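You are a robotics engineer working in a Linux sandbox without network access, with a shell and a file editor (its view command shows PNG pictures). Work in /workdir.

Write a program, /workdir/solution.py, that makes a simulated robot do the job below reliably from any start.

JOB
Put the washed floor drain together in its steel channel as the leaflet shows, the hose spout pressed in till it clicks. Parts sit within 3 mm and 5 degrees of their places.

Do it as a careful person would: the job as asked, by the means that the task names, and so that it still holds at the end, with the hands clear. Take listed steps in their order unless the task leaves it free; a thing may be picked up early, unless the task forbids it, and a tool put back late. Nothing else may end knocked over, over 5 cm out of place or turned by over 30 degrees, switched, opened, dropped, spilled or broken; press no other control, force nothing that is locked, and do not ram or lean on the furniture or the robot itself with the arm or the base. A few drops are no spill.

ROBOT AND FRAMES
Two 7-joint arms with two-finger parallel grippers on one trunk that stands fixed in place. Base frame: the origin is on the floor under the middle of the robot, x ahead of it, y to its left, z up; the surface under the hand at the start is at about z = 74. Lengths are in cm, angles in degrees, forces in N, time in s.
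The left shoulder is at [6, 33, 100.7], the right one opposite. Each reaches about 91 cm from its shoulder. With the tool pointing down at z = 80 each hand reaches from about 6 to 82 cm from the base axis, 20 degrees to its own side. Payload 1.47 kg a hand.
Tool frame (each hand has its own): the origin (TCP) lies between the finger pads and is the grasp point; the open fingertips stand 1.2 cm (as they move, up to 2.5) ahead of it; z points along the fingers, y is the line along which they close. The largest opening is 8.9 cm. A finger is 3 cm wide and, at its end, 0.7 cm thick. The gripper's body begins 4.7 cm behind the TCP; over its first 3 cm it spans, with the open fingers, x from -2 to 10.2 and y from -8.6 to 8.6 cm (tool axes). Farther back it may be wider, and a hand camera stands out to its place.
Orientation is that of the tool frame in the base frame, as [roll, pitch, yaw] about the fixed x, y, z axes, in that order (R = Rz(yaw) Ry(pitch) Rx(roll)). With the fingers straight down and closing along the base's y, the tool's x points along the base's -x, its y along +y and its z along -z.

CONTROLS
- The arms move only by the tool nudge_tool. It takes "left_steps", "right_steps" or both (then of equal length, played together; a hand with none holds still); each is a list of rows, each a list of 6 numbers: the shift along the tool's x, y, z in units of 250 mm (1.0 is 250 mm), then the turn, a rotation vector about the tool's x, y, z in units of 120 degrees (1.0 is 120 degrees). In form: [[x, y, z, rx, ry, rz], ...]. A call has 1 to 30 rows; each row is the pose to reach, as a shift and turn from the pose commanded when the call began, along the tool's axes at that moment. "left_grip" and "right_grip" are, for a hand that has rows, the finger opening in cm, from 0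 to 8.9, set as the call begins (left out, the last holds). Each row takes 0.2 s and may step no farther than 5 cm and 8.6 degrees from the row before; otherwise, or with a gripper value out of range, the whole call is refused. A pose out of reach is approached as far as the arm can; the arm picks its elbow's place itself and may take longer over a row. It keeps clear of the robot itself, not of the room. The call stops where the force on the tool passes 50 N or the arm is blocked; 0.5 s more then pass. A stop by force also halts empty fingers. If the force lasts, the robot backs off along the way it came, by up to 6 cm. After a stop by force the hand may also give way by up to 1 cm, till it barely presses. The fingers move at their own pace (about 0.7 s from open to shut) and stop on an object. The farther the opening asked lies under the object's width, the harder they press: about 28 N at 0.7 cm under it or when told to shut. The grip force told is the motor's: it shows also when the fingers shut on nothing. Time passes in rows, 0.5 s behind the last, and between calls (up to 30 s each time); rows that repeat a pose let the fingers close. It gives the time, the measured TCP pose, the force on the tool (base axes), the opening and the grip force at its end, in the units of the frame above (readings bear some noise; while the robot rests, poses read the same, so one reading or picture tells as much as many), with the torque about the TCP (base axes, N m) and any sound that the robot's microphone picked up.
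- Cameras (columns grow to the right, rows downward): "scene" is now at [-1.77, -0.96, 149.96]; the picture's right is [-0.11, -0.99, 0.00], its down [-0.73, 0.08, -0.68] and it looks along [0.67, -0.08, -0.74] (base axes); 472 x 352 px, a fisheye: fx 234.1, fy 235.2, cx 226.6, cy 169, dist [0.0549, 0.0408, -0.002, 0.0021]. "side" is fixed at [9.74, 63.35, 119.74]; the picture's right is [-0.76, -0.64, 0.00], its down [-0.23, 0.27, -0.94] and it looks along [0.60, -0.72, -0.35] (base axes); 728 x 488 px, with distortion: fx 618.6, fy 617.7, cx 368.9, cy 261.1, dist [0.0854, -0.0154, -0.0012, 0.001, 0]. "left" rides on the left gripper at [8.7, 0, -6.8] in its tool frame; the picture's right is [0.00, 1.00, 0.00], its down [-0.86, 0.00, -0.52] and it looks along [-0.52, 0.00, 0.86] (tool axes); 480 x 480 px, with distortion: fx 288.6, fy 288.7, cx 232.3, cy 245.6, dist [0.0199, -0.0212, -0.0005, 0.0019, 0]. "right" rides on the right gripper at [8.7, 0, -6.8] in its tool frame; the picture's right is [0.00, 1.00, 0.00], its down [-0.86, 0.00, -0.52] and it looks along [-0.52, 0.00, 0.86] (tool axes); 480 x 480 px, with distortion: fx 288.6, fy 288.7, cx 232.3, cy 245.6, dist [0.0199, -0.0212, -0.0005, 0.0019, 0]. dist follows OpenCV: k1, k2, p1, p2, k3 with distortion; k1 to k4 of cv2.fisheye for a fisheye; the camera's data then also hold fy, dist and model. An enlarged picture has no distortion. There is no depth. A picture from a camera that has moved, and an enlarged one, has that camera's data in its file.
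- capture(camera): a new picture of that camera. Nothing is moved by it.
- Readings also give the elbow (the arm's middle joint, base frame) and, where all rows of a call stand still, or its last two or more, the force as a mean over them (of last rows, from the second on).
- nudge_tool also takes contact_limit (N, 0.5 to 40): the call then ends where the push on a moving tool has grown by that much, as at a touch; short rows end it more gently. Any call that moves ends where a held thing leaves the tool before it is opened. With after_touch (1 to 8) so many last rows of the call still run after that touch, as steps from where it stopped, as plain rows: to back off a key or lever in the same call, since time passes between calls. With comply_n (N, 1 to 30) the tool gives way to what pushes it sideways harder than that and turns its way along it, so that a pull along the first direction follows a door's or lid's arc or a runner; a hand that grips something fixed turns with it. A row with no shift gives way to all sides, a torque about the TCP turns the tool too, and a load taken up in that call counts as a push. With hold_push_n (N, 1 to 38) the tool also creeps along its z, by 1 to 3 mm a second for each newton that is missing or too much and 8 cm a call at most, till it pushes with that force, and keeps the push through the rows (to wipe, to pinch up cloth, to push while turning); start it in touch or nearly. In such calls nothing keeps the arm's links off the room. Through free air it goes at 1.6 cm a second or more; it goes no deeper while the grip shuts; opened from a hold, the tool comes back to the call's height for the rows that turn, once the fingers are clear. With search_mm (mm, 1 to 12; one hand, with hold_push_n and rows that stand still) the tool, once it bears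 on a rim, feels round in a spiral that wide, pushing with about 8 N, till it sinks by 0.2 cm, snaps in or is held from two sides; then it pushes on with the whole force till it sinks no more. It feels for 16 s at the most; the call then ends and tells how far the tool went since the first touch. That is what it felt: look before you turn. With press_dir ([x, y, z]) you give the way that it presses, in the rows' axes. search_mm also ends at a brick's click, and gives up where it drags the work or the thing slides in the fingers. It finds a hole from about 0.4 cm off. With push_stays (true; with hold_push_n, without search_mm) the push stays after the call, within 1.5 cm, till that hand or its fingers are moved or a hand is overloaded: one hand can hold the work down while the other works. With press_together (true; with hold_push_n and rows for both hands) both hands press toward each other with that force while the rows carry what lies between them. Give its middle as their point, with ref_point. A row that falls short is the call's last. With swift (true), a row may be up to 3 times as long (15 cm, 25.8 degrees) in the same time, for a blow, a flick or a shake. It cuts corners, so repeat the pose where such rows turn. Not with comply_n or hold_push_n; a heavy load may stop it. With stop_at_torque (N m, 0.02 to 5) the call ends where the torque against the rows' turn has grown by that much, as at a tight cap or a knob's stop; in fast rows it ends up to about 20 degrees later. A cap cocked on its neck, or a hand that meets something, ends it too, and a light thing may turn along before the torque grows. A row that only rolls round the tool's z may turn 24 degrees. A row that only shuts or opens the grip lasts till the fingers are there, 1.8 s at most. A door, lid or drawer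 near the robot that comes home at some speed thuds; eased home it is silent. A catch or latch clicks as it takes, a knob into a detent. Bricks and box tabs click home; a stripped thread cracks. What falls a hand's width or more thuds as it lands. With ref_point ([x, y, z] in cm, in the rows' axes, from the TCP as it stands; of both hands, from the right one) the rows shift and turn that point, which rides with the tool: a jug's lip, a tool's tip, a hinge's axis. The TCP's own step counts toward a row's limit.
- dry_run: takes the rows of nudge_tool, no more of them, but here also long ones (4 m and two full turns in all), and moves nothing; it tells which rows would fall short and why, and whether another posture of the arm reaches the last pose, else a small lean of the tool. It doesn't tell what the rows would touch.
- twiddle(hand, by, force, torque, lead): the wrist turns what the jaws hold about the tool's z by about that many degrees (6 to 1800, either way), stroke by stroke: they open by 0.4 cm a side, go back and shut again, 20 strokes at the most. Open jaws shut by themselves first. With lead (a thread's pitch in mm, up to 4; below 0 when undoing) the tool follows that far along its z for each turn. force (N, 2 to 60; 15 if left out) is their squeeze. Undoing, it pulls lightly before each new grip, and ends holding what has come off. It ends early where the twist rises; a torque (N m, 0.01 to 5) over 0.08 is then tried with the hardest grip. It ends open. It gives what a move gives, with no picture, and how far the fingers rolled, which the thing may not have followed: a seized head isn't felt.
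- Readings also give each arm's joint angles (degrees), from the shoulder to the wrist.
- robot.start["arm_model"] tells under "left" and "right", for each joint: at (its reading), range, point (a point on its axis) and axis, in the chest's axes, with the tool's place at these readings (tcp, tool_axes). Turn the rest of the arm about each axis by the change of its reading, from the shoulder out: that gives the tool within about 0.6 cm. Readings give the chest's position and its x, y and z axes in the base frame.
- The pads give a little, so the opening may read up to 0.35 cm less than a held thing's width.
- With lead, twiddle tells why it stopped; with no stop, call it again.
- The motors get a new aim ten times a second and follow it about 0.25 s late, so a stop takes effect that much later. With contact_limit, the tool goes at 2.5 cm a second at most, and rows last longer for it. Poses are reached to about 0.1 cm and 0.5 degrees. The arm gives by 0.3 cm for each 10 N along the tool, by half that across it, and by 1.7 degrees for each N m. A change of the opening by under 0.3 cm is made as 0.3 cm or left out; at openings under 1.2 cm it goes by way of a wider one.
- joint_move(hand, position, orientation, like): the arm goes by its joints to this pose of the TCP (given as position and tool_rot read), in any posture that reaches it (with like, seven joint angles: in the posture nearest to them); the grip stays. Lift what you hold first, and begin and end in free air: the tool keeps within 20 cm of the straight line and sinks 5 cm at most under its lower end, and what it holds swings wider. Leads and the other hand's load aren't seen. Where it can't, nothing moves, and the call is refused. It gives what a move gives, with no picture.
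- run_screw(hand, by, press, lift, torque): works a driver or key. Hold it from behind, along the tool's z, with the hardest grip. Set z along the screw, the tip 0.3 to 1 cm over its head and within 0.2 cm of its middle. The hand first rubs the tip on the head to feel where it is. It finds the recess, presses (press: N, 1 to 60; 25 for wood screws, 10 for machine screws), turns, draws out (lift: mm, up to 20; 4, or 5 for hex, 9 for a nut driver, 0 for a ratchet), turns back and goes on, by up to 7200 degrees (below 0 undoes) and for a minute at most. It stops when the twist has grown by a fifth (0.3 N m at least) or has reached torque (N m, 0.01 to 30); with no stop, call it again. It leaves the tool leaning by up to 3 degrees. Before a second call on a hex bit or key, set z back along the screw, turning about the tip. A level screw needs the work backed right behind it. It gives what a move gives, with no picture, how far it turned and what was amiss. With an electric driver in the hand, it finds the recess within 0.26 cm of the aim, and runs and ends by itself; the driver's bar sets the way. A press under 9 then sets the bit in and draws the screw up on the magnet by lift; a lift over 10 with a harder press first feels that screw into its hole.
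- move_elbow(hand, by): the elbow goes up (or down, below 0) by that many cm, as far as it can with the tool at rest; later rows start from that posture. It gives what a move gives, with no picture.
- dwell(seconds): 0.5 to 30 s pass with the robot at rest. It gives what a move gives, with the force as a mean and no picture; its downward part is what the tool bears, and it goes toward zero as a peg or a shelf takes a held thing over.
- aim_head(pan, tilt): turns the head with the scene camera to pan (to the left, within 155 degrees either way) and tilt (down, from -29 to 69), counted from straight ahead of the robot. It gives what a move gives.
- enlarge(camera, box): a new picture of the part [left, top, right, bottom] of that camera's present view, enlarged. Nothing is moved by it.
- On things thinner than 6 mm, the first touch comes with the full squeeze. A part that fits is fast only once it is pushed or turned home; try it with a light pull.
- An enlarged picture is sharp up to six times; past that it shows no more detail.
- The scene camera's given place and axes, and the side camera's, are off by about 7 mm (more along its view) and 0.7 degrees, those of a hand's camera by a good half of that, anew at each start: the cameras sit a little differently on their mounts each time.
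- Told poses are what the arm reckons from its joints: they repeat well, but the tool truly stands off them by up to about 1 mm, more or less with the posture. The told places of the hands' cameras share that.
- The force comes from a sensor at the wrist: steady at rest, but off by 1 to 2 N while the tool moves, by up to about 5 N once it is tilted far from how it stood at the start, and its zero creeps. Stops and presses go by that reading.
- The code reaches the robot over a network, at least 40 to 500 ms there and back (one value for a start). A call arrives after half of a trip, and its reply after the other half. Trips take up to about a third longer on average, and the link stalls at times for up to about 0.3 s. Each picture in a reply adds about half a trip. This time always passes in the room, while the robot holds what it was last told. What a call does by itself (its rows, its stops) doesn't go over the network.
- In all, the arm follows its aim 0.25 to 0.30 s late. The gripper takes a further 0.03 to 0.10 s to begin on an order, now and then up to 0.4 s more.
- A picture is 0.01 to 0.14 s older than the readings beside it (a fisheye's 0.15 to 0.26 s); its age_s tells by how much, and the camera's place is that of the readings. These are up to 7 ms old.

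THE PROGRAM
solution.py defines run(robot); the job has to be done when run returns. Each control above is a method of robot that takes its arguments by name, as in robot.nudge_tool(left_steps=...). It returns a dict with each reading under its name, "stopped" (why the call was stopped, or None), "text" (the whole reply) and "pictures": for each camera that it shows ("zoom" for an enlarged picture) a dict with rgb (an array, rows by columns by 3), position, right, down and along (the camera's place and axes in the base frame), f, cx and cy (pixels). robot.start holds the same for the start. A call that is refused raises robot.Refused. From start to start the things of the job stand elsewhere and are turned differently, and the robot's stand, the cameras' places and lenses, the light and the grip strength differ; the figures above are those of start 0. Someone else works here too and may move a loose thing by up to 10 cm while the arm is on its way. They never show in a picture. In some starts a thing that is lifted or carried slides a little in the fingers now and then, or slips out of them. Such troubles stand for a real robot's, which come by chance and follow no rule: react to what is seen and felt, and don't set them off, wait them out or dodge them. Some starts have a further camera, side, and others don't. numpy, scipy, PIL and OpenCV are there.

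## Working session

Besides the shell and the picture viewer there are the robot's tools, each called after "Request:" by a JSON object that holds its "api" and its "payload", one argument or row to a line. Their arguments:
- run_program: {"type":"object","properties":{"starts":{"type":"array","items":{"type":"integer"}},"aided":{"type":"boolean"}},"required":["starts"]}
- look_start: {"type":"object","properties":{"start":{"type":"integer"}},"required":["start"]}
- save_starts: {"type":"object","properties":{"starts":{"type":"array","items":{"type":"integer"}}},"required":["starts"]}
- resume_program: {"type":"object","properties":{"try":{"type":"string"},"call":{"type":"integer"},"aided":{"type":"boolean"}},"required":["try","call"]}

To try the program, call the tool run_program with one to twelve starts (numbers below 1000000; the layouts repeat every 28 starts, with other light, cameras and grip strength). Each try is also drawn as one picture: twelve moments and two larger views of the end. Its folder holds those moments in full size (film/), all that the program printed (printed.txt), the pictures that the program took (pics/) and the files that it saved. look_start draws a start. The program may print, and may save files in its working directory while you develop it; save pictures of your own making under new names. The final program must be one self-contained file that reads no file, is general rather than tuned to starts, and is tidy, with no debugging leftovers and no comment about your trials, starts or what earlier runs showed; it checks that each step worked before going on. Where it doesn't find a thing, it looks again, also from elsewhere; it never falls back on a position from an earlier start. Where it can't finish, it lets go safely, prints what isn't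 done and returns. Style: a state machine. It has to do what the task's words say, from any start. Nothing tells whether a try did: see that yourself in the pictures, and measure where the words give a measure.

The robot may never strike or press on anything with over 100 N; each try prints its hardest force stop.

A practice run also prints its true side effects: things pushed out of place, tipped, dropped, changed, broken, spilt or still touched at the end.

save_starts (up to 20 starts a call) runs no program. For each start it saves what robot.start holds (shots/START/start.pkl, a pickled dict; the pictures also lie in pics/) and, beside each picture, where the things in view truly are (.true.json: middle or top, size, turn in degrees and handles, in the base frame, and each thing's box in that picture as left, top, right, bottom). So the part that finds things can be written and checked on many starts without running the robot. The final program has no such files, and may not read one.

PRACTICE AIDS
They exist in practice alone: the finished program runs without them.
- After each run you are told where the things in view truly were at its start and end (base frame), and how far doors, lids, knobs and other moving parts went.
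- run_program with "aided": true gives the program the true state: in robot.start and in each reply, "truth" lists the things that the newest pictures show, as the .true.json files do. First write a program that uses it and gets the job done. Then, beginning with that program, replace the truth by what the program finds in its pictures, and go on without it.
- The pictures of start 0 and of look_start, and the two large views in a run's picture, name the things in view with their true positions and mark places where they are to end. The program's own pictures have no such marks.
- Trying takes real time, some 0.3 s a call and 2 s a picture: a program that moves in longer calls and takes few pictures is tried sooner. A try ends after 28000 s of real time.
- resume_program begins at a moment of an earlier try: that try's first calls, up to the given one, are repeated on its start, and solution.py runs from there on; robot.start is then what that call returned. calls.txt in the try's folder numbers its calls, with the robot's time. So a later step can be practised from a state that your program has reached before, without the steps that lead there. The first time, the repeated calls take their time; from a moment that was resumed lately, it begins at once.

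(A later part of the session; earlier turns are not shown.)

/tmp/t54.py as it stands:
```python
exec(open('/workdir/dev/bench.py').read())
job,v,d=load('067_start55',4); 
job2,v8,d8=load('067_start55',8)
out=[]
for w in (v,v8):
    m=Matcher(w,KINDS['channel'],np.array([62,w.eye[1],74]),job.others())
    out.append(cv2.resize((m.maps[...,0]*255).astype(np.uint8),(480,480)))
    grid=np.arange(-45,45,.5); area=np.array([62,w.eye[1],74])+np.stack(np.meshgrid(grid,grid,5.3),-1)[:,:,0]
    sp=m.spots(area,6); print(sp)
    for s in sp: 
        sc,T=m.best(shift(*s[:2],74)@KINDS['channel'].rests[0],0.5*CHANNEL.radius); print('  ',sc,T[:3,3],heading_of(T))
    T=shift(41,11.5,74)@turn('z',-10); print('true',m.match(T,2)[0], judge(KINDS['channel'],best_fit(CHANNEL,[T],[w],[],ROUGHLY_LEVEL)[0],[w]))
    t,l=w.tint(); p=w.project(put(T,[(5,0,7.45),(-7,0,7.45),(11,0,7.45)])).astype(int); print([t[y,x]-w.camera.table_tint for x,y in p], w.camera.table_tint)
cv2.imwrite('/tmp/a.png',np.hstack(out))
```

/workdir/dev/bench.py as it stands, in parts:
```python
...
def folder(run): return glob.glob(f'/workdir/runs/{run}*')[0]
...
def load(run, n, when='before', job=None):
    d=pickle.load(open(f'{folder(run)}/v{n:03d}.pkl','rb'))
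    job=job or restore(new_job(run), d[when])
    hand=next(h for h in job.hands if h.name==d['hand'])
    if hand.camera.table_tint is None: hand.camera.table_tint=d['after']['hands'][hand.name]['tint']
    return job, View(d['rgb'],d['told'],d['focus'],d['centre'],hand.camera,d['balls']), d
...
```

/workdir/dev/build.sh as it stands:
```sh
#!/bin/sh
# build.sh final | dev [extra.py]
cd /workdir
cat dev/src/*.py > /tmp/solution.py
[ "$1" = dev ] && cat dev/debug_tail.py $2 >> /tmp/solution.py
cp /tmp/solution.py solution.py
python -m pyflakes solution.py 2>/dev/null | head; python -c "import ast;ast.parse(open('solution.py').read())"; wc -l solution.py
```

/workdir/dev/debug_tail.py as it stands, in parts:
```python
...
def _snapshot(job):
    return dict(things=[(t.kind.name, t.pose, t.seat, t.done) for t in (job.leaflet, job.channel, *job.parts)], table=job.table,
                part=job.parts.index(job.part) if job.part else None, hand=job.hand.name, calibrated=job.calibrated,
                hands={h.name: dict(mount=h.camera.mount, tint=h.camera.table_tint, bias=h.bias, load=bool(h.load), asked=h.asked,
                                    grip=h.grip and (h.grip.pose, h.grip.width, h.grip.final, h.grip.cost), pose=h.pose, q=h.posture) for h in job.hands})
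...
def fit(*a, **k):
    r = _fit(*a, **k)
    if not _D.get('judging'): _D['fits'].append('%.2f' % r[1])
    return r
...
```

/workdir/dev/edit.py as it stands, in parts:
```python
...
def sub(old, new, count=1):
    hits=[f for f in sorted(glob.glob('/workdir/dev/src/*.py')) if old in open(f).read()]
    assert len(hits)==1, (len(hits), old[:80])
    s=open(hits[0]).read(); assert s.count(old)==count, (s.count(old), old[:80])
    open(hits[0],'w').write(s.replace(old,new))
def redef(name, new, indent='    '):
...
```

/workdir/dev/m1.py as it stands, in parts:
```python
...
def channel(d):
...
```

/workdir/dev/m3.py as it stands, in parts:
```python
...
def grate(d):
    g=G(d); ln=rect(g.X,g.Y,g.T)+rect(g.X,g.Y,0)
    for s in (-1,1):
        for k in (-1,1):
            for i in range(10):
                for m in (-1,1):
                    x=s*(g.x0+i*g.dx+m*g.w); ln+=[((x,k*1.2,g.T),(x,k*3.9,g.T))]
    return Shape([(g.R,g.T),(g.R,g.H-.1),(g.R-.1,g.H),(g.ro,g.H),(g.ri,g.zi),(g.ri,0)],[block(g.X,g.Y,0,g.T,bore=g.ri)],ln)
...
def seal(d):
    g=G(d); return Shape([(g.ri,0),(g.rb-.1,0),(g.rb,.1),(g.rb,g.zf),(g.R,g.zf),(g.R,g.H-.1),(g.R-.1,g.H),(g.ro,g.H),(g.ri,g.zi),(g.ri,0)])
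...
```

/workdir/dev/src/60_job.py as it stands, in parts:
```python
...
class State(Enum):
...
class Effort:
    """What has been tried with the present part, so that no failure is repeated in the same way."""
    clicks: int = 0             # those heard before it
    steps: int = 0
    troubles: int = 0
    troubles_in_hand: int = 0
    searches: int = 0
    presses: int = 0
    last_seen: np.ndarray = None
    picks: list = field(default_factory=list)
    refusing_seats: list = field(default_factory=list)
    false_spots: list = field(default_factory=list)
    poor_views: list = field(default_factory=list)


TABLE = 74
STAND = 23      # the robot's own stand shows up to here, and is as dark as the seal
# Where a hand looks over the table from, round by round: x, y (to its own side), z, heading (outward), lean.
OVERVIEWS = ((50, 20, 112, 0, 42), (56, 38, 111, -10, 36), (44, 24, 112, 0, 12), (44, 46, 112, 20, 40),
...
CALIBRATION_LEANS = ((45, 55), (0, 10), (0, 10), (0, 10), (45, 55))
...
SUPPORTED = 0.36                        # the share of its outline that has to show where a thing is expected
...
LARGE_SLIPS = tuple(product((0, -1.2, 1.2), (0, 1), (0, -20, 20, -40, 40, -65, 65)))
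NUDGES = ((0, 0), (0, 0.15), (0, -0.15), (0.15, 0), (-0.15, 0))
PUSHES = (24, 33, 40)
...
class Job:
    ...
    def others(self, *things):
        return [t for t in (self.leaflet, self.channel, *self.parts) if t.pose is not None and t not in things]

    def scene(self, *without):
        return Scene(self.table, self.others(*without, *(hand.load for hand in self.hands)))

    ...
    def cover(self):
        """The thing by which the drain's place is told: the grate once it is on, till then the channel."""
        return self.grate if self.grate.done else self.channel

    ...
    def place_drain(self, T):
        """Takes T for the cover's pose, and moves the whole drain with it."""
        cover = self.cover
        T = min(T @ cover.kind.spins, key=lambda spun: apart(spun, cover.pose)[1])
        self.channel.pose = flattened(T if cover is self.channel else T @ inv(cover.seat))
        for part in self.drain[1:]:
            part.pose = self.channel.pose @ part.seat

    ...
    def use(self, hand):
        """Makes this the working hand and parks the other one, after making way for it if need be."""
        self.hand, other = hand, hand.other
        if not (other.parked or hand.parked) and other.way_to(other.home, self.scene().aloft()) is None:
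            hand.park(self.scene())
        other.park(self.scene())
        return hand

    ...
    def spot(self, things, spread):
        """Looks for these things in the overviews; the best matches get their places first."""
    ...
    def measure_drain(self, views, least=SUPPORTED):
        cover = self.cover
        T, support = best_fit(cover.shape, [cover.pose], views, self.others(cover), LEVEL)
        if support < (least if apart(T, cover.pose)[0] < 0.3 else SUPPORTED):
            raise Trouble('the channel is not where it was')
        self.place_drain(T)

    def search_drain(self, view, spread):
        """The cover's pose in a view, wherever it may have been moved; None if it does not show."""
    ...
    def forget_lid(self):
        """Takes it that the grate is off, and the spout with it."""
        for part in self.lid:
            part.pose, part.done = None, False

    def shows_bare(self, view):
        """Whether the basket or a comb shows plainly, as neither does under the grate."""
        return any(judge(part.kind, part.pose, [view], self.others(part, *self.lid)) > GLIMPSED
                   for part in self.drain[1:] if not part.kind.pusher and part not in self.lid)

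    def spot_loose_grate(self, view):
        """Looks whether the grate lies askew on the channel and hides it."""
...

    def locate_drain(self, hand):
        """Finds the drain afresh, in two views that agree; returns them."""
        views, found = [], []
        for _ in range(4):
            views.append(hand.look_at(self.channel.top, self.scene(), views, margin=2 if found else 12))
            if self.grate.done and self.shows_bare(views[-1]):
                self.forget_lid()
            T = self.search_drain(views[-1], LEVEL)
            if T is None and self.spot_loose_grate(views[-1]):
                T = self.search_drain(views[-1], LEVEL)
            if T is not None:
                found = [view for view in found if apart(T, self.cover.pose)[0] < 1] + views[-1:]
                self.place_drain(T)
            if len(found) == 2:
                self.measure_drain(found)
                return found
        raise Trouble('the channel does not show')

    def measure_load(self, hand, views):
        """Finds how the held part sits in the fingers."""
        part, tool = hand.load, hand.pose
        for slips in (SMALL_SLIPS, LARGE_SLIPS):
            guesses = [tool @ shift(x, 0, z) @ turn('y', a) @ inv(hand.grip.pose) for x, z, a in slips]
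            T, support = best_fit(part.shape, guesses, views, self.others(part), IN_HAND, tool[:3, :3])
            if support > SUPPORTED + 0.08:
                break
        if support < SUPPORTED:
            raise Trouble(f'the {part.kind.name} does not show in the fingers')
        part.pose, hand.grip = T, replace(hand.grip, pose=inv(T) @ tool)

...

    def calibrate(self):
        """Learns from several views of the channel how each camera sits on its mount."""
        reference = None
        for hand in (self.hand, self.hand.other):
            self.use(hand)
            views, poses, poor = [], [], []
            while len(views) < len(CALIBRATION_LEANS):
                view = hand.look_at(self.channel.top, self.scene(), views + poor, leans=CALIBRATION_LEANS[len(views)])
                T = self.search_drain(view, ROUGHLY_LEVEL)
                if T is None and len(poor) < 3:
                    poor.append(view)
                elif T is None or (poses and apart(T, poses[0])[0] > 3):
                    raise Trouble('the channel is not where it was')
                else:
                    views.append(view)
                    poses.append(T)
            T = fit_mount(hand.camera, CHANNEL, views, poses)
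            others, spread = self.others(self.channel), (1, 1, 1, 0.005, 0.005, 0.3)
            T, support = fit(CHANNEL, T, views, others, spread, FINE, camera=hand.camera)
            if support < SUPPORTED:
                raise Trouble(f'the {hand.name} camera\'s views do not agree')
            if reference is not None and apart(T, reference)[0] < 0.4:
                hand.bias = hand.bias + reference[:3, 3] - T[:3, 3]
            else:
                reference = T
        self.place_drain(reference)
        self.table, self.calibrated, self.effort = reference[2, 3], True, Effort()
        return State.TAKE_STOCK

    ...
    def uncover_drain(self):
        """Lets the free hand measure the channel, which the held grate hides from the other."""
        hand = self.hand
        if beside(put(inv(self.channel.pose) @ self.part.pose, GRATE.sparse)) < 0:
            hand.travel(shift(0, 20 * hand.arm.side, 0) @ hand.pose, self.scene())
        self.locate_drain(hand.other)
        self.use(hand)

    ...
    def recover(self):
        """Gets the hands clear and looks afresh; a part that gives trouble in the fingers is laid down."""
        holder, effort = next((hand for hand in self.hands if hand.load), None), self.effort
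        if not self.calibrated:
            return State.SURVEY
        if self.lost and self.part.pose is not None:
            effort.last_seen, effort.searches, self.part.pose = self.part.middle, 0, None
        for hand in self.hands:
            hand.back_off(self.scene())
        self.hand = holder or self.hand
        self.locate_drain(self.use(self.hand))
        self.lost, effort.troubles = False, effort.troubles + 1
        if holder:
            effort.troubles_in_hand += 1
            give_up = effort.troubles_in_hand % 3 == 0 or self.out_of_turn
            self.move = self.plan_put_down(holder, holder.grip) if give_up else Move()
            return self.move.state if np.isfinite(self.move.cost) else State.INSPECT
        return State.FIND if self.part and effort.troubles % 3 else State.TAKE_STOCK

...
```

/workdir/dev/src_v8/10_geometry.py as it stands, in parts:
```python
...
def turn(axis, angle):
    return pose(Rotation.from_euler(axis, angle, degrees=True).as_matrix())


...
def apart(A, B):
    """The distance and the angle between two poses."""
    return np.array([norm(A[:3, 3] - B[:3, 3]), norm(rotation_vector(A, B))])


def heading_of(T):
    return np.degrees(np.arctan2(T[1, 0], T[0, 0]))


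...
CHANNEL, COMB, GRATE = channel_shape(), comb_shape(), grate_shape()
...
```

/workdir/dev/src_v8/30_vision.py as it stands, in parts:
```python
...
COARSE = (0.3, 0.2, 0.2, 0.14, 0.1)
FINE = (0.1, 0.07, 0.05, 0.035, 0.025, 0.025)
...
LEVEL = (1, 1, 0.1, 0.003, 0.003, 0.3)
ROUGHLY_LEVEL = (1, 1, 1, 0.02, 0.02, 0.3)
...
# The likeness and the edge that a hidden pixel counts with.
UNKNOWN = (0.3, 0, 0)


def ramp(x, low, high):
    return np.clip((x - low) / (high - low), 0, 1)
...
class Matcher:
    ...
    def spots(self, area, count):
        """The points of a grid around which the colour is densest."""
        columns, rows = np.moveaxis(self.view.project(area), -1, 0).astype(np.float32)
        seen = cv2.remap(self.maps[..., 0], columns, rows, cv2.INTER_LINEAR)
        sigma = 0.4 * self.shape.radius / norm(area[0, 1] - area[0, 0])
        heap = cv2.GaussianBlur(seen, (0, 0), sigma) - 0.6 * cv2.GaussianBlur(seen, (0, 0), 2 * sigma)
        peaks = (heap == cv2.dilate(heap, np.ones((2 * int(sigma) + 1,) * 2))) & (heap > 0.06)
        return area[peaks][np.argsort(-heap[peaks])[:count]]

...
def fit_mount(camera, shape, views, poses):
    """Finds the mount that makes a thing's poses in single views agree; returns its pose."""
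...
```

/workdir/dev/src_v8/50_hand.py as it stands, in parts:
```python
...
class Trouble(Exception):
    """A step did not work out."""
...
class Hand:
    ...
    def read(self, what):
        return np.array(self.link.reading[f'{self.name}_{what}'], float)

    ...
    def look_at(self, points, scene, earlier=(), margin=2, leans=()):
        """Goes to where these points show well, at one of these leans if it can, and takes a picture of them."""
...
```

```bash
cd /workdir; cat > /tmp/ed.py <<'EOF'
exec(open('/workdir/dev/edit.py').read())
redef('calibrate', '''    def calibrate(self):
        """Learns how each camera sits on its mount, and makes both hands agree on the channel's place and heading."""
        first, second = self.hand, self.hand.other
        (T, views), (other, other_views) = (self.study_channel(self.use(hand)) for hand in (first, second))
        if (apart(T, other) < (0.6, 3)).all():
            half = heading_of(inv(T) @ other) / 2
            T = self.fit_camera(first, T @ turn('z', half), views, COARSE + FINE, 1e-4)
            other = self.fit_camera(second, other @ turn('z', -half), other_views, COARSE + FINE, 1e-4)
            second.bias = second.bias + T[:3, 3] - other[:3, 3]
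        else:                       # it was moved meanwhile
            T = other
        self.place_drain(T)
        self.table, self.calibrated, self.effort = T[2, 3], True, Effort()
        return State.TAKE_STOCK
''')
sub('''    def measure_load(self, hand, views):
''', '''    def fit_camera(self, hand, T, views, blurs, turn_spread):
        """Fits the mount of the hand's camera along with the channel's pose, which it returns."""
        spread = (1, 1, 1, 0.005, 0.005, turn_spread)
        T, support = fit(CHANNEL, T, views, self.others(self.channel), spread, blurs, camera=hand.camera)
        if support < SUPPORTED:
            raise Trouble(f'the {hand.name} camera\\'s views do not agree')
        return T

    def study_channel(self, hand):
        """Looks at the channel from all round; returns its pose as this hand sees it, and the views."""
        views, poses, poor = [], [], []
        while len(views) < len(CALIBRATION_LEANS):
            view = hand.look_at(self.channel.top, self.scene(), views + poor, leans=CALIBRATION_LEANS[len(views)])
            T = self.search_drain(view, ROUGHLY_LEVEL)
            if T is None and len(poor) < 3:
                poor.append(view)
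            elif T is None or (poses and apart(T, poses[0])[0] > 3):
                raise Trouble('the channel is not where it was')
            else:
                views.append(view)
                poses.append(T)
        return self.fit_camera(hand, fit_mount(hand.camera, CHANNEL, views, poses), views, FINE, 0.3), views

    def measure_load(self, hand, views):
''')
sub('NUDGES = ((0, 0), (0, 0.15), (0, -0.15), (0.15, 0), (-0.15, 0))',
    'NUDGES = ((0, 0), (0, 0.15), (0, -0.15), (0.15, 0), (-0.15, 0), *product((0.2, -0.2), (0.25, -0.25)))')
sub('''        self.hand = holder or self.hand
        self.locate_drain(self.use(self.hand))
''', '''        if self.use(holder or self.hand).load is self.grate:
            self.uncover_drain()
        else:
            self.locate_drain(self.hand)
''')
sub('''        views, found = [], []
        for _ in range(4):
            views.append(hand.look_at(self.channel.top, self.scene(), views, margin=2 if found else 12))
''', '''        views, found, vain = [], [], self.effort.vain_views
        for _ in range(4):
            views.append(hand.look_at(self.channel.top, self.scene(), vain[-3:] + views, margin=2 if found else 12))
''')
sub('''                self.measure_drain(found)
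                return found
        raise Trouble('the channel does not show')
''', '''                self.measure_drain(found, SUPPORTED - 0.12)
                return found
        vain += views[::2]
        raise Trouble('the channel does not show')
''')
sub('''    poor_views: list = field(default_factory=list)
''', '''    poor_views: list = field(default_factory=list)      # of the part
    vain_views: list = field(default_factory=list)      # of the drain
''')
sub('''STAND = 23      # the robot's own stand shows up to here, and is as dark as the seal
''', '')
sub('''UNKNOWN = (0.3, 0, 0)
''', '''UNKNOWN = (0.3, 0, 0)
# The robot's own stand shows up to this x; it is as grey as the steel and in parts as dark as the seal.
STAND = 23
''')
sub('''        seen = cv2.remap(self.maps[..., 0], columns, rows, cv2.INTER_LINEAR)
''', '''        seen = cv2.remap(self.maps[..., 0], columns, rows, cv2.INTER_LINEAR) * (area[..., 0] > STAND)
''')
EOF
cat dev/edit.py; python /tmp/ed.py; diff -r dev/src dev/src_v8; cat dev/debug_tail.py; cat dev/bench.py
```

```text
import glob
def sub(old, new, count=1):
    hits=[f for f in sorted(glob.glob('/workdir/dev/src/*.py')) if old in open(f).read()]
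    assert len(hits)==1, (len(hits), old[:80])
    s=open(hits[0]).read(); assert s.count(old)==count, (s.count(old), old[:80])
    open(hits[0],'w').write(s.replace(old,new))
def redef(name, new, indent='    '):
    import re
    for f in sorted(glob.glob('/workdir/dev/src/*.py')):
        s=open(f).read()
        m=list(re.finditer(r'^%sdef %s\(.*?(?=^\n*(?:%s)?\S(?<![ ]))'%(indent,name,indent) ,s,re.S|re.M))
        lines=s.split('\n'); at=[i for i,l in enumerate(lines) if l.startswith(f'{indent}def {name}(')]
        if len(at)==1:
            i=at[0]; j=i+1
            while j<len(lines) and (not lines[j].strip() or lines[j].startswith(indent+' ')): j+=1
            while not lines[j-1].strip(): j-=1
            open(f,'w').write('\n'.join(lines[:i]+(new.strip('\n').split('\n') if new.strip() else [])+lines[j:])); return
        assert not at, name
    raise KeyError(name)
diff -r dev/src/30_vision.py dev/src_v8/30_vision.py
20,21d19
< # The robot's own stand shows up to this x; it is as grey as the steel and in parts as dark as the seal.
< STAND = 23
232c230
<         seen = cv2.remap(self.maps[..., 0], columns, rows, cv2.INTER_LINEAR) * (area[..., 0] > STAND)
---
>         seen = cv2.remap(self.maps[..., 0], columns, rows, cv2.INTER_LINEAR)
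diff -r dev/src/60_job.py dev/src_v8/60_job.py
63,64c63
<     poor_views: list = field(default_factory=list)      # of the part
<     vain_views: list = field(default_factory=list)      # of the drain
---
>     poor_views: list = field(default_factory=list)
67a67
> STAND = 23      # the robot's own stand shows up to here, and is as dark as the seal
78c78
< NUDGES = ((0, 0), (0, 0.15), (0, -0.15), (0.15, 0), (-0.15, 0), *product((0.2, -0.2), (0.25, -0.25)))
---
> NUDGES = ((0, 0), (0, 0.15), (0, -0.15), (0.15, 0), (-0.15, 0))
291c291
<         views, found, vain = [], [], self.effort.vain_views
---
>         views, found = [], []
293c293
<             views.append(hand.look_at(self.channel.top, self.scene(), vain[-3:] + views, margin=2 if found else 12))
---
>             views.append(hand.look_at(self.channel.top, self.scene(), views, margin=2 if found else 12))
303c303
<                 self.measure_drain(found, SUPPORTED - 0.12)
---
>                 self.measure_drain(found)
305d304
<         vain += views[::2]
308,330d306
<     def fit_camera(self, hand, T, views, blurs, turn_spread):
<         """Fits the mount of the hand's camera along with the channel's pose, which it returns."""
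<         spread = (1, 1, 1, 0.005, 0.005, turn_spread)
<         T, support = fit(CHANNEL, T, views, self.others(self.channel), spread, blurs, camera=hand.camera)
<         if support < SUPPORTED:
<             raise Trouble(f'the {hand.name} camera\'s views do not agree')
<         return T
< 
<     def study_channel(self, hand):
<         """Looks at the channel from all round; returns its pose as this hand sees it, and the views."""
<         views, poses, poor = [], [], []
<         while len(views) < len(CALIBRATION_LEANS):
<             view = hand.look_at(self.channel.top, self.scene(), views + poor, leans=CALIBRATION_LEANS[len(views)])
<             T = self.search_drain(view, ROUGHLY_LEVEL)
<             if T is None and len(poor) < 3:
<                 poor.append(view)
<             elif T is None or (poses and apart(T, poses[0])[0] > 3):
<                 raise Trouble('the channel is not where it was')
<             else:
<                 views.append(view)
<                 poses.append(T)
<         return self.fit_camera(hand, fit_mount(hand.camera, CHANNEL, views, poses), views, FINE, 0.3), views
< 
556,567c532,557
<         """Learns how each camera sits on its mount, and makes both hands agree on the channel's place and heading."""
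<         first, second = self.hand, self.hand.other
<         (T, views), (other, other_views) = (self.study_channel(self.use(hand)) for hand in (first, second))
<         if (apart(T, other) < (0.6, 3)).all():
<             half = heading_of(inv(T) @ other) / 2
<             T = self.fit_camera(first, T @ turn('z', half), views, COARSE + FINE, 1e-4)
<             other = self.fit_camera(second, other @ turn('z', -half), other_views, COARSE + FINE, 1e-4)
<             second.bias = second.bias + T[:3, 3] - other[:3, 3]
<         else:                       # it was moved meanwhile
<             T = other
<         self.place_drain(T)
<         self.table, self.calibrated, self.effort = T[2, 3], True, Effort()
---
>         """Learns from several views of the channel how each camera sits on its mount."""
>         reference = None
>         for hand in (self.hand, self.hand.other):
>             self.use(hand)
>             views, poses, poor = [], [], []
>             while len(views) < len(CALIBRATION_LEANS):
>                 view = hand.look_at(self.channel.top, self.scene(), views + poor, leans=CALIBRATION_LEANS[len(views)])
>                 T = self.search_drain(view, ROUGHLY_LEVEL)
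>                 if T is None and len(poor) < 3:
>                     poor.append(view)
>                 elif T is None or (poses and apart(T, poses[0])[0] > 3):
>                     raise Trouble('the channel is not where it was')
>                 else:
>                     views.append(view)
>                     poses.append(T)
>             T = fit_mount(hand.camera, CHANNEL, views, poses)
>             others, spread = self.others(self.channel), (1, 1, 1, 0.005, 0.005, 0.3)
>             T, support = fit(CHANNEL, T, views, others, spread, FINE, camera=hand.camera)
>             if support < SUPPORTED:
>                 raise Trouble(f'the {hand.name} camera\'s views do not agree')
>             if reference is not None and apart(T, reference)[0] < 0.4:
>                 hand.bias = hand.bias + reference[:3, 3] - T[:3, 3]
>             else:
>                 reference = T
>         self.place_drain(reference)
>         self.table, self.calibrated, self.effort = reference[2, 3], True, Effort()
905,908c895,896
<         if self.use(holder or self.hand).load is self.grate:
<             self.uncover_drain()
<         else:
<             self.locate_drain(self.hand)
---
>         self.hand = holder or self.hand
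>         self.locate_drain(self.use(self.hand))


# ======== dev only
import pickle, time, os, traceback
np.set_printoptions(precision=2, suppress=True, linewidth=170)
_N = {'floor drain leaflet': 'leaflet', 'drain channel': 'channel', 'drain seal': 'seal', 'drain grate': 'grate'}
MAX_TROUBLES, MAX_REAL = 10, 4200
_D = dict(h='left', pending=[], n=0, job=None, log=open('log.txt', 'w'), t0=time.time(), state='', fits=[])
def _log(*a):
    print(*a, file=_D['log'], flush=True)
def _snapshot(job):
    return dict(things=[(t.kind.name, t.pose, t.seat, t.done) for t in (job.leaflet, job.channel, *job.parts)], table=job.table,
                part=job.parts.index(job.part) if job.part else None, hand=job.hand.name, calibrated=job.calibrated,
                hands={h.name: dict(mount=h.camera.mount, tint=h.camera.table_tint, bias=h.bias, load=bool(h.load), asked=h.asked,
                                    grip=h.grip and (h.grip.pose, h.grip.width, h.grip.final, h.grip.cost), pose=h.pose, q=h.posture) for h in job.hands})
def _restore(job, snap):
    for t, (_, t.pose, t.seat, t.done) in zip((job.leaflet, job.channel, *job.parts), snap['things']): pass
    job.table, job.calibrated, job.rounds = snap['table'], snap['calibrated'], 1
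    job.part = None if snap['part'] is None else job.parts[snap['part']]
    for h in job.hands:
        d = snap['hands'][h.name]
        h.camera.mount, h.camera.table_tint, h.bias, h.asked = d['mount'], d['tint'], d['bias'], d['asked']
        h.load, h.grip = job.part if d['load'] else None, d['grip'] and Grip(*d['grip'])
        if h.name == snap['hand']: job.hand = h
def _flush():
    job = _D['job']
    for n, view, truth, hand, before in _D['pending']:
        img = view.rgb.copy(); text = ''
        for t in job.others():
            try:
                for u, v in view.outline(t.shape, t.pose, job.others(t))[1]:
                    img[int(v + .5), int(u + .5)] = (255, 0, 0) if t is job.part else (0, 255, 255)
            except Exception:
                pass
            near = [x for x in truth or [] if _N.get(x['name'], x['name']) == t.kind.name]
            if near and (t is job.part or t is job.channel or _D['state'] == 'take_stock'):
                x = min(near, key=lambda x: norm(t.middle - x['centre']))
                c = put(t.pose, t.shape.cloud)
                text += ' | %s e%s tilt %.0f/%d' % (t.kind.name[-6:], t.middle - x['centre'], angle_between(t.pose[:3, 2], UP), x['tilt'])
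        cv2.putText(img, '%d %s %s' % (n, _D['state'], hand), (4, 16), 0, 0.55, (255, 0, 255), 2)
        cv2.imwrite('v%03d.jpg' % n, img[..., ::-1], [1, 92])
        pickle.dump(dict(rgb=view.rgb, told=view.told, focus=view.focus, centre=view.centre, balls=view.balls, hand=hand, truth=truth,
                         state=_D['state'], before=before, after=_snapshot(job)), open('v%03d.pkl' % n, 'wb'))
        _log('    v%d' % n, ' '.join(_D['fits'][-14:]), text)
        _D['fits'] = []
    _D['pending'] = []
_fit, _judge, _look, _call, _best = fit, judge, Hand.look, Link.call, best_fit
def best_fit(*a, **k):
    was = _D.get("judging"); _D["judging"] = True
    r = _best(*a, **k)
    _D["judging"] = was; _D["fits"].append("%.2f" % r[1])
    return r
def fit(*a, **k):
    r = _fit(*a, **k)
    if not _D.get('judging'): _D['fits'].append('%.2f' % r[1])
    return r
def judge(*a, **k):
    _D['judging'] = True
    r = _judge(*a, **k)
    _D['judging'] = False
    _D['fits'].append('J%.2f' % r)
    return r
def look(self, *a, **k):
    view = _look(self, *a, **k)
    _D['pending'].append((_D['n'], view, self.link.reading.get('truth'), self.name, _snapshot(_D['job']))); _D['n'] += 1
    return view
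Hand.look = look
def call(self, control, **k):
    if control != 'enlarge': _flush()
    r = _call(self, control, **k)
    _D['calls'] = _D.get('calls', 0) + 1
    if control != 'enlarge':
        h = _D['h'] = k.get('hand') or ('left' if 'left_steps' in k else 'right' if 'right_steps' in k else _D['h'])
        heard = [l for l in r['text'].split('\n') if 'heard' in l]
        _log('  c%d %s %s n%d%s t%.0f' % (_D['calls'], control[:5], h[0], len(k.get(h + '_steps', [])), ' L%g' % k['contact_limit'] if 'contact_limit' in k else '', r['clock']),
             np.array(r[h + '_position']), 'F', np.round(r[h + '_contact_force'], 1), 'w', r[h + '_width'], r[h + '_grip_force'], 'q', np.round(r[h + '_joint angles']).astype(int), (r['stopped'] or '').replace('the force on the tool changed by as much as was asked', 'TOUCH').replace('stopped in ', '')[:90], *heard)
    return r
Link.call = call
def _wrap(name):
    inner = getattr(Job, name)
    def outer(self):
        _D['job'], _D['state'] = self, name
        _D['same'] = _D.get('same', 0) + 1 if name in ('find', 'take_stock', 'survey', 'search') else 0
        if time.time() - _D['t0'] > MAX_REAL or _D["same"] > 24: raise SystemError('dev abort')
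        _log('%s %s real %.0f call %d' % (name.upper(), self.part.kind.name if self.part else '', time.time() - _D['t0'], _D.get('calls', 0)))
        pickle.dump(_snapshot(self), open('s%03d_%s.pkl' % (_D.get('calls', 0), name), 'wb'))
        try:
            r = inner(self)
            if name in ('plan', 'inspect') and self.move.grip:
                m = self.move; _log('  ->', m.state.name, m.hand.name, 'cost %.2f' % m.cost, 'grip', m.grip.pose[:3, 3], 'lean %.0f' % angle_between(m.grip.pose[:3, 2], -UP), 'w', m.grip.width)
            if name == 'calibrate':
                _log('  table', self.table, [(h.name, h.camera.mount[:3, 3], rotation_vector(np.eye(4), h.camera.mount), h.bias) for h in self.hands])
            return r
        except Trouble as e:
            _log('  TROUBLE', e); _D['troubles'] = _D.get('troubles', 0) + 1
            if _D['troubles'] > MAX_TROUBLES: raise SystemError('dev abort: ' + str(e))
            raise
        finally:
            _flush()
    setattr(Job, name, outer)
for _s in State:
    if _s is not State.END: _wrap(_s.name.lower())
def run(robot):
    state = State.PREPARE
    if 'RESUME' in globals():
        import base64, zlib
        start, snap, name, _D['calls'] = pickle.loads(zlib.decompress(base64.b64decode(RESUME)))
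        class Proxy:
            def __getattr__(self, k): return start if k == 'start' else getattr(robot, k)
        job = Job(Proxy()); job.link.reading.update(robot.start); _restore(job, snap); state = State[name.upper()]
    else:
        job, start = Job(robot), dict(robot.start)
    pickle.dump(start, open('start.pkl', 'wb'))
    try:
        _D['job'] = job
        if 'HOOK' in globals(): HOOK(job, state)
        else: job.run(state)
    except Exception:
        print(traceback.format_exc()[-(60 if 'dev abort' in traceback.format_exc() else 900):])
    print('real %.0f s, calls %d, pictures %d' % (time.time() - _D['t0'], _D.get('calls', 0), _D['n']))
import glob
for f in sorted(glob.glob('/workdir/dev/src/*.py')): exec(open(f).read())
import pickle, time, sys, json
from types import SimpleNamespace as NS
np.set_printoptions(precision=2,suppress=True,linewidth=170)
NAMES={'floor drain leaflet':'leaflet','drain channel':'channel','drain seal':'seal','drain grate':'grate'}
def folder(run): return glob.glob(f'/workdir/runs/{run}*')[0]
def restore(job, snap):
    for t, (_, t.pose, t.seat, t.done) in zip((job.leaflet, job.channel, *job.parts), snap['things']): pass
    job.table, job.calibrated, job.rounds = snap['table'], snap['calibrated'], 1
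    job.part = None if snap['part'] is None else job.parts[snap['part']]
    for h in job.hands:
        d = snap['hands'][h.name]
        h.camera.mount, h.camera.table_tint, h.bias, h.asked = d['mount'], d['tint'], d['bias'], d['asked']
        h.load, h.grip = job.part if d['load'] else None, d['grip'] and Grip(*d['grip'])
        T = d['pose']
        job.link.reading.update({h.name+'_position': T[:3,3]-h.bias, h.name+'_tool_rot': Rotation.from_matrix(T[:3,:3]).as_euler('xyz',degrees=True), h.name+'_joint angles': d['q'], h.name+'_width': d['grip'][1] if d['load'] else d['asked']})
        if h.name == snap['hand']: job.hand = h
    return job
def new_job(run): return Job(NS(start=pickle.load(open(folder(run)+'/start.pkl','rb'))))
def snap(run, name): return restore(new_job(run), pickle.load(open(glob.glob(f'{folder(run)}/s{name}*.pkl')[0],'rb')))
def load(run, n, when='before', job=None):
    d=pickle.load(open(f'{folder(run)}/v{n:03d}.pkl','rb'))
    job=job or restore(new_job(run), d[when])
    hand=next(h for h in job.hands if h.name==d['hand'])
    if hand.camera.table_tint is None: hand.camera.table_tint=d['after']['hands'][hand.name]['tint']
    return job, View(d['rgb'],d['told'],d['focus'],d['centre'],hand.camera,d['balls']), d
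def truth(d, name): return [x for x in d['truth'] or [] if NAMES.get(x['name'],x['name'])==name]
def draw(view, items, name=None, k=1):
    img=cv2.resize(view.rgb,None,fx=k,fy=k,interpolation=cv2.INTER_CUBIC)
    for (shape,T),c in zip(items,[(255,0,0),(0,255,255),(255,0,255),(0,255,0),(255,255,0)]*9):
        for u,v in view.outline(shape,T,())[1]: img[int((v+.5)*k),int((u+.5)*k)]=c
    if name: cv2.imwrite(name,img[...,::-1])
    return img
```

```bash
cd /workdir; sed -n 1,266p dev/src/40_planning.py | sed -n '150,266p'; grep -n "" runs/067_start55/printed.txt | tail -30
```

```text
                total += tightness(shifts @ poses[i])
                best = (total, i, shifts) if total < best[0] else best
    return best


def repeats(poses, tried):
    """A cost for each of these tool poses that grows with how often the like of it has been tried."""
    change = (poses - np.reshape(tried, (-1, 1, 4, 4)))[:, :, :3]
    return 2.5 * ((norm(change[..., 3], axis=2) < 1.5) & (norm(change[..., :3], axis=(2, 3)) < 0.6)).sum(0)


def plan_pick(arm, thing, grip, scene, routes, tried):
    """How to take a thing out of a scene with this grip, rather not as already tried: (cost, tool pose, route)."""
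    def tightness(poses):
        around = scene.tightness((grip.opening, grip.width), poses)
        return around if np.isinf(around) else around + itself.tightness([grip.opening], poses)

    itself = Scene(-np.inf, [thing], BRUSH * (thing.kind.soft and thing.askew))
    poses = thing.swivelled(grip.swivel) @ thing.kind.spins @ grip.pose
    poses = poses[(poses[:, 2, 2] < -0.45) & (np.abs(poses[:, 2, 1]) < (0.5 if thing.kind.spin else 0.35))]
    if not len(poses):
        return np.inf, None, None
    extra = 1.5 * (1 + poses[:, 2, 2]) + repeats(poses, tried)
    cost, i, shifts = best_pose(arm, poses, scene, tightness, routes, extra)
    return cost, None if i is None else poses[i], shifts


def plan_release(arm, grip, places, scene, climb, extra=0):
    """How to bring a held part down to one of these poses and let go: (cost, index)."""
    tightness = partial(scene.tightness, (grip.width, grip.width + LOOSENING))
    return best_pose(arm, places @ grip.pose, scene, tightness, [route(climb)], extra)[:2]


def plan_handover(giver, given, taker, taken, kind, scene):
    """Where in the air the taker can get its grip on a part that the giver holds: (cost, part's pose, taker's grip)."""
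    def clearance(grip):
        room = 1
        for back, (still, moving) in product((0, 1, 2, 4), ((given, grip), (grip, given))):
            room = min(room, gap(placed(sweep(still.width), still.pose),
                                 placed(sweep(moving.width, moving.opening), moving.pose @ shift(0, 0, -back))))
            if room < 0.3:
                break
        return room

    takes = np.array([shift(x, 0, scene.table + z) @ aim(-taker.side * heading, lean) @ turn('z', roll)
                      for (x, z), heading, lean, roll
                      in product(((46, 24), (54, 27)), (45, 70, 95), range(15, 91, 15), range(0, 360, 30))])
    q_take, cost_take = taker.solve(takes)
    cost_take += taker.solve(takes @ shift(0, 0, -STANDOFF))[1]
    best = np.inf, None, None
    for spin in kind.spins:
        grip = replace(taken, pose=spin @ taken.pose)
        room = clearance(grip)
        if room < 0.3:
            continue
        gives = takes @ inv(grip.pose) @ given.pose
        q_give, cost = giver.solve(gives)
        cost += giver.solve(gives @ shift(0, 0, -STANDOFF))[1] + cost_take + 3 * (1 - room)
        for i in np.argsort(cost)[:6]:
            if cost[i] < best[0]:
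                a, b = taker.body(q_take[[i]], grip.opening)[0], giver.body(q_give[[i]], given.width)[0]
                limbs = min(gap(taker.limbs(q_take[[i]])[0], b), gap(giver.limbs(q_give[[i]])[0], a))
                if limbs > 4 and scene.aloft().room(np.vstack([a, b])).min() > 1:
                    best = cost[i], takes[i] @ inv(grip.pose), grip
    return best


def plan_way(arm, start, goal, width, load, scene, other):
    """Tool poses that lead from the posture start to goal, clear of the scene and of the other arm's balls."""
    def free(a, b):
        postures = steps(a, b, 2)
        balls = np.concatenate([arm.body(postures, width), placed(load, arm.forward(postures)[0])], 1)
        return min(scene.room(balls).min(), min(gap(row, other) for row in balls[::2]) - 1)

    def detours(T):
        inward = unit((arm.shoulder - T[:3, 3]) * (1, 1, 0))
        poses = [shift(UP * up + inward * back) @ T for up, back in DETOURS]
        q, cost = arm.solve(np.array(poses + [T @ shift(0, 0, -10)]))
        return [[]] + [[posture] for posture in q[np.isfinite(cost)]]

    end = arm.solve(goal[None])[0][0]
    needed = min(1.2, free(start, start) - 0.25, free(end, end) - 0.25)
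    ways = [[start, *a, *b, end] for a, b in product(detours(arm.forward(start[None])[0][0]), detours(goal))]
    clear = lru_cache(None)(lambda a, b: free(np.array(a), np.array(b)) >= needed)
    for way in sorted(ways, key=lambda way: norm(np.diff(way, axis=0), axis=1).sum()):
        legs = list(zip(way, way[1:]))
        if all(clear(tuple(a), tuple(b)) for a, b in legs):
            return arm.forward(np.vstack([steps(a, b, 0.5) for a, b in legs]))[0]
    return None


def plan_looks(hand, points, scene, earlier, leans, count=3):
    """Tool poses that show these points on a slant and otherwise than the earlier views did, the best first."""
    middle, arm, lens, other, load = points.mean(0), hand.arm, hand.lens_pose, hand.other.bulk, hand.load_balls
    near = max(21, 1.9 * norm(points - middle, axis=1).max())
    choices = list(product(range(0, 360, 15), leans, np.radians((31, 14)), (1, 1.25, 1.6, 2.1)))
    poses = np.array([shift(middle) @ aim(heading, lean) @ shift(-lens[:3, 3])
                      @ shift(near * far * np.sin(a), 0, -near * far * np.cos(a)) for heading, lean, a, far in choices])
    cameras = poses @ lens
    sights = unit(middle - cameras[:, :3, 3])
    q, cost = arm.solve(poses)
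    cost += 1.5 * np.array(choices)[:, 3] + np.abs(angle_between(sights, -UP) - 32) / 12
    cost += norm(q - hand.posture, axis=1) / 120
    for view in earlier:
        cost += 3 * ramp(angle_between(sights, middle - view.eye), 45, 10)
        cost += 2 * ramp(angle_between(cameras[:, :3, 0], view.T[:3, 0]), 70, 20)
    local = put(inv(cameras), points)
    cost += 8 * (np.abs(local[..., :2]).max(-1) > 0.76 * local[..., 2]).mean(1)
    best = []
    for i in np.argsort(cost)[:np.isfinite(cost).sum()]:
        if len(best) == count and cost[i] > best[-1][0]:
            break
        body = np.vstack([arm.body(q[[i]], hand.width)[0], placed(load, poses[i])])
        if scene.aloft().room(body).min() >= 1.5 and gap(body, other) > 4:
            hidden = 1 - in_sight(cameras[i, :3, 3], points, np.vstack([body, other]), scene.things).mean()
            best = sorted(best + [(cost[i] + 10 * hidden, i)])[:count]
    return [poses[i] for _, i in best]
1:The seal sits within 0.8 mm and 1.4 degrees of its place.
2:The odour trap sits within 0.9 mm and 0.5 degrees of its place.
3:PICK: the dip tube is not where it was
4:The dip tube sits within 1.3 mm and 0.3 degrees of its place.
5:The hair basket sits within 1.4 mm and 0.5 degrees of its place.
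6:The hair comb sits within 1.2 mm and 1.0 degrees of its place.
7:The hair comb sits within 2.3 mm and 1.2 degrees of its place.
8:The hair comb sits within 2.2 mm and 2.9 degrees of its place.
9:The hair comb sits within 0.2 mm and 0.8 degrees of its place.
10:SEAT: the grate does not go in
11:RECOVER: the channel is not where it was
12:RECOVER: the channel is not where it was
13:RECOVER: the channel is not where it was
14:RECOVER: the channel is not where it was
15:RECOVER: the channel is not where it was
16:RECOVER: the channel is not where it was
17:RECOVER: the channel is not where it was
18:RECOVER: the channel is not where it was
19:^^^
20:SystemError: dev abort: the channel is not where it was
21:
22:real 1301 s, calls 541, pictures 157
```

```bash
cd /workdir; cat > /tmp/ed.py <<'EOF'
exec(open('/workdir/dev/edit.py').read())
redef('locate_drain', '''    def locate_drain(self, hand):
        """Finds the drain afresh, in two views that agree; returns them."""
        views, found = self.effort.vain_views, []
        for _ in range(4):
            views.append(hand.look_at(self.channel.top, self.scene(), views[-5:], margin=2 if found else 12))
            if self.grate.done and self.shows_bare(views[-1]):
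                self.forget_lid()
            T = self.search_drain(views[-1], LEVEL)
            if T is None and self.spot_loose_grate(views[-1]):
                T = self.search_drain(views[-1], LEVEL)
            if T is not None:
                found = [view for view in found if apart(T, self.cover.pose)[0] < 1] + views[-1:]
                self.place_drain(T)
            if len(found) == 2:
                self.measure_drain(found, SUPPORTED - 0.12)
                views.clear()
                return found
        raise Trouble('the channel does not show')
''')
sub('''    vain_views: list = field(default_factory=list)      # of the drain
''','''    vain_views: list = field(default_factory=list)      # of the drain, since it was last found
''')
EOF
python /tmp/ed.py; python /tmp/t54.py
cat > /tmp/t55.py <<'EOF'
exec(open('/workdir/dev/bench.py').read())
import re
def one(run):
    global STAND
    txt=open(folder(run)+'/log.txt').read()
    out=[]
    cal=pickle.load(open(sorted(glob.glob(folder(run)+'/s*_take_stock.pkl'))[0],'rb'))
    C=cal['things'][1][1]
    for blk in re.findall(r'^SURVEY.*?(?=^[A-Z])',txt,re.S|re.M):
        ns=[int(n) for n in re.findall(r'^    v(\d+)',blk,re.M)]
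        res=[]
        for stand in (-100,23):
            job,v,d=load(run,ns[-1],'after'); job.channel.pose=None
            job.overviews=[load(run,n,'after',job)[1] for n in ns]
            import builtins
            STAND=stand
            job.spot([job.channel],ROUGHLY_LEVEL)
            res.append(None if job.channel.pose is None else round(apart(job.channel.pose,C)[0],1))
        out.append(res)
    print(run,out,flush=True)
from multiprocessing import Pool
runs=[f.split('/')[-2] for f in sorted(glob.glob('/workdir/runs/0[2-6]*/log.txt')) if f.split('/')[-2][:3] in('027','029','039','041','067')]
Pool(2).map(one,runs,1)
EOF
timeout 550 python /tmp/t55.py
```

```text
[[ 35.    12.19  79.3 ]
 [ 31.5  -11.81  79.3 ]
 [ 60.5   45.19  79.3 ]]
   1.617043137550354 [41.73 11.8  74.  ] 172.5
   0.4150521755218506 [ 22.19 -11.29  74.  ] 37.5
   0.1628285050392151 [60.49 46.08 74.  ] 37.5
true 1.6739267110824585 2.2323389458121867
[array([-0.27, -0.04], dtype=float32), array([-0.31, -0.05], dtype=float32), array([-0.26, -0.03], dtype=float32)] [0.38 0.09]
[[ 35.5  13.5  79.3]
 [ 77.  -15.   79.3]
 [ 31.  -24.   79.3]
 [ 83.5  28.   79.3]]
   1.4225177764892578 [41.38 11.91 74.  ] 172.5
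   0.7065565586090088 [73.62 -9.88 74.  ] 97.5
   0.19735847413539886 [ 34.67 -24.2   74.  ] 67.5
   0.1288604438304901 [81.99 24.19 74.  ] 89.99999999999999
true 1.4204696416854858 1.9805033375138215
[array([-0.25, -0.03], dtype=float32), array([-0.31, -0.05], dtype=float32), array([-0.23, -0.01], dtype=float32)] [0.38 0.09]
027_start28 [[np.float64(0.4), np.float64(0.4)]]
027_start29 [[np.float64(0.2), np.float64(0.2)]]
027_start30 [[np.float64(0.3), np.float64(0.3)]]
027_start32 [[np.float64(0.2), np.float64(0.2)]]
029_start33 [[np.float64(1.0), np.float64(1.0)]]
029_start31 [[np.float64(0.4), np.float64(0.4)]]
029_start34 [[np.float64(0.4), np.float64(0.4)]]
029_start35 [[np.float64(0.4), np.float64(0.4)]]
029_start36 [[np.float64(0.3), np.float64(0.3)]]
029_start39 [[np.float64(0.6), np.float64(0.6)]]
029_start40 [[np.float64(1.0), np.float64(1.0)]]
029_start41 [[np.float64(0.4), np.float64(0.4)]]
029_start56 [[np.float64(0.9), np.float64(0.9)]]
029_start57 [[np.float64(0.7), np.float64(0.7)]]
029_start58 [[np.float64(0.6), np.float64(0.6)]]
029_start60 [[np.float64(0.5), np.float64(0.5)]]
039_start19 [[np.float64(0.9), np.float64(0.9)]]
039_start22 [[np.float64(0.8), np.float64(0.8)]]
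041_start17 [[np.float64(0.3), np.float64(0.3)]]
041_start42 [[np.float64(0.3), np.float64(0.3)]]
041_start44 [[np.float64(1.0), np.float64(1.0)]]
041_start46 [[np.float64(0.6), np.float64(0.6)]]
041_start43 [[None, None], [None, None], [np.float64(0.2), np.float64(0.2)]]
041_start47 [[np.float64(0.2), np.float64(0.2)]]
041_start48 [[np.float64(0.5), np.float64(0.5)]]
041_start49 [[np.float64(0.3), np.float64(0.3)]]
041_start50 [[np.float64(0.5), np.float64(0.5)]]
041_start51 [[np.float64(0.8), np.float64(0.8)]]
041_start52 [[np.float64(0.4), np.float64(0.4)]]
041_start53 [[np.float64(0.7), np.float64(0.7)]]
067_start73 [[np.float64(0.8), np.float64(0.8)]]
067_start74 [[None, None], [None, None], [np.float64(0.7), np.float64(0.7)]]
067_start55 [[None, None], [None, None], [None, np.float64(0.7)], [None, None], [np.float64(0.7), np.float64(0.7)]]
067_start77 [[np.float64(0.8), np.float64(0.8)]]
067_start78 [[np.float64(0.5), np.float64(0.5)]]
067_start79 [[np.float64(0.4), np.float64(0.4)]]
067_start80 [[np.float64(1.0), np.float64(1.0)]]
067_start81 [[np.float64(0.4), np.float64(0.4)]]
067_start82 [[np.float64(0.7), np.float64(0.7)]]
067_start84 [[np.float64(0.3), np.float64(0.3)]]
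067_start85 [[np.float64(0.4), np.float64(0.4)]]
067_start83 [[None, None], [None, None], [None, np.float64(0.4)], [None, None], [np.float64(0.4), np.float64(0.4)]]
```

```bash
cd /workdir; dev/build.sh dev; awk 'length>120' dev/src/*.py | head
```

```text
2367 solution.py
```

Request:
{"api": "run_program", "payload": {
  "starts": [55,86]
}}

```text
start 55: the program ran to its end; ended at 1052 s after 534 calls; force stops 0; side effects: none; picture: runs/068_start55/film.png
truly, at the start (base frame, cm): drain channel middle [41.0, 11.5, 79.3], turned -10.0 degrees; drain seal middle [57.8, 33.2, 75.2], turned 178.0 degrees; odour trap middle [69.7, 6.3, 76.7], turned -144.0 degrees; dip tube middle [60.1, 45.3, 76.4], turned -88.0 degrees; hair basket middle [65.4, 18.2, 75.4], turned 63.0 degrees; hair comb middle [61.6, -36.6, 75.1], turned 111.0 degrees; hair comb middle [42.9, -14.1, 75.1], turned -109.0 degrees; drain grate middle [80.1, -17.4, 75.0], turned -87.0 degrees; hose spout middle [61.4, -19.1, 75.8], turned 121.0 degrees
truly, at the end (base frame, cm): drain channel middle [41.0, 11.5, 79.3], turned -10.0 degrees; drain seal middle [41.0, 11.5, 78.9], turned 131.0 degrees; odour trap middle [41.0, 11.5, 78.4], turned 166.0 degrees; dip tube middle [41.1, 11.5, 79.4], turned -87.0 degrees; hair basket middle [41.1, 11.6, 82.5], turned 61.0 degrees; hair comb middle [32.4, 13.0, 82.6], turned 170.0 degrees; hair comb middle [49.7, 10.0, 82.6], turned 170.0 degrees; drain grate middle [41.1, 11.5, 85.0], turned -10.0 degrees; hose spout middle [41.1, 11.5, 87.7], turned -40.0 degrees
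The seal sits within 0.7 mm and 1.3 degrees of its place.
The odour trap sits within 0.9 mm and 0.3 degrees of its place.
The dip tube sits within 0.7 mm and 0.2 degrees of its place.
The hair basket sits within 1.1 mm and 0.2 degrees of its place.
The hair comb sits within 0.6 mm and 0.9 degrees of its place.
The hair comb sits within 1.8 mm and 1.4 degrees of its place.
The hair comb sits within 1.3 mm and 0.9 degrees of its place.
The hair comb sits within 0.9 mm and 1.3 degrees of its place.
The grate sits within 0.7 mm and 0.6 degrees of its place.
The hose spout sits within 0.4 mm and 0.1 degrees of its place.
The drain is put together.
real 1041 s, calls 534, pictures 154

start 86: the program ran to its end; ended at 947 s after 499 calls; force stops 0; side effects: none; picture: runs/068_start86/film.png
truly, at the start (base frame, cm): drain channel middle [48.6, 14.0, 79.3], turned -1.0 degrees; drain seal middle [71.3, 13.9, 75.2], turned -170.0 degrees; odour trap middle [54.1, 25.7, 76.7], turned -132.0 degrees; dip tube middle [66.3, 41.4, 76.4], turned -8.0 degrees; hair basket middle [69.5, 28.2, 75.4], turned 172.0 degrees; hair comb middle [76.8, 0.0, 75.1], turned -6.0 degrees; hair comb middle [52.1, -2.5, 75.1], turned 91.0 degrees; drain grate middle [89.3, -9.9, 75.0], turned -90.0 degrees; hose spout middle [55.1, -23.9, 75.8], turned -155.0 degrees
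truly, at the end (base frame, cm): drain channel middle [48.6, 14.0, 79.3], turned -1.0 degrees; drain seal middle [48.6, 14.0, 78.9], turned 98.0 degrees; odour trap middle [48.7, 14.0, 78.3], turned -137.0 degrees; dip tube middle [48.7, 14.0, 79.4], turned -11.0 degrees; hair basket middle [48.8, 14.0, 82.4], turned 176.0 degrees; hair comb middle [57.4, 14.0, 82.6], turned -1.0 degrees; hair comb middle [39.8, 14.2, 82.6], turned 179.0 degrees; drain grate middle [48.7, 14.1, 85.0], turned -1.0 degrees; hose spout middle [48.7, 14.1, 87.7], turned -29.0 degrees
The seal sits within 0.6 mm and 0.0 degrees of its place.
The odour trap sits within 0.6 mm and 0.2 degrees of its place.
The dip tube sits within 0.7 mm and 0.2 degrees of its place.
The hair basket sits within 1.5 mm and 0.5 degrees of its place.
The hair comb sits within 0.8 mm and 1.2 degrees of its place.
The hair comb sits within 1.0 mm and 0.4 degrees of its place.
The hair comb sits within 0.5 mm and 0.6 degrees of its place.
PICK: the grate is not where it was
The grate sits within 1.1 mm and 0.3 degrees of its place.
The hose spout sits within 0.5 mm and 0.1 degrees of its place.
The drain is put together.
real 922 s, calls 499, pictures 152
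```

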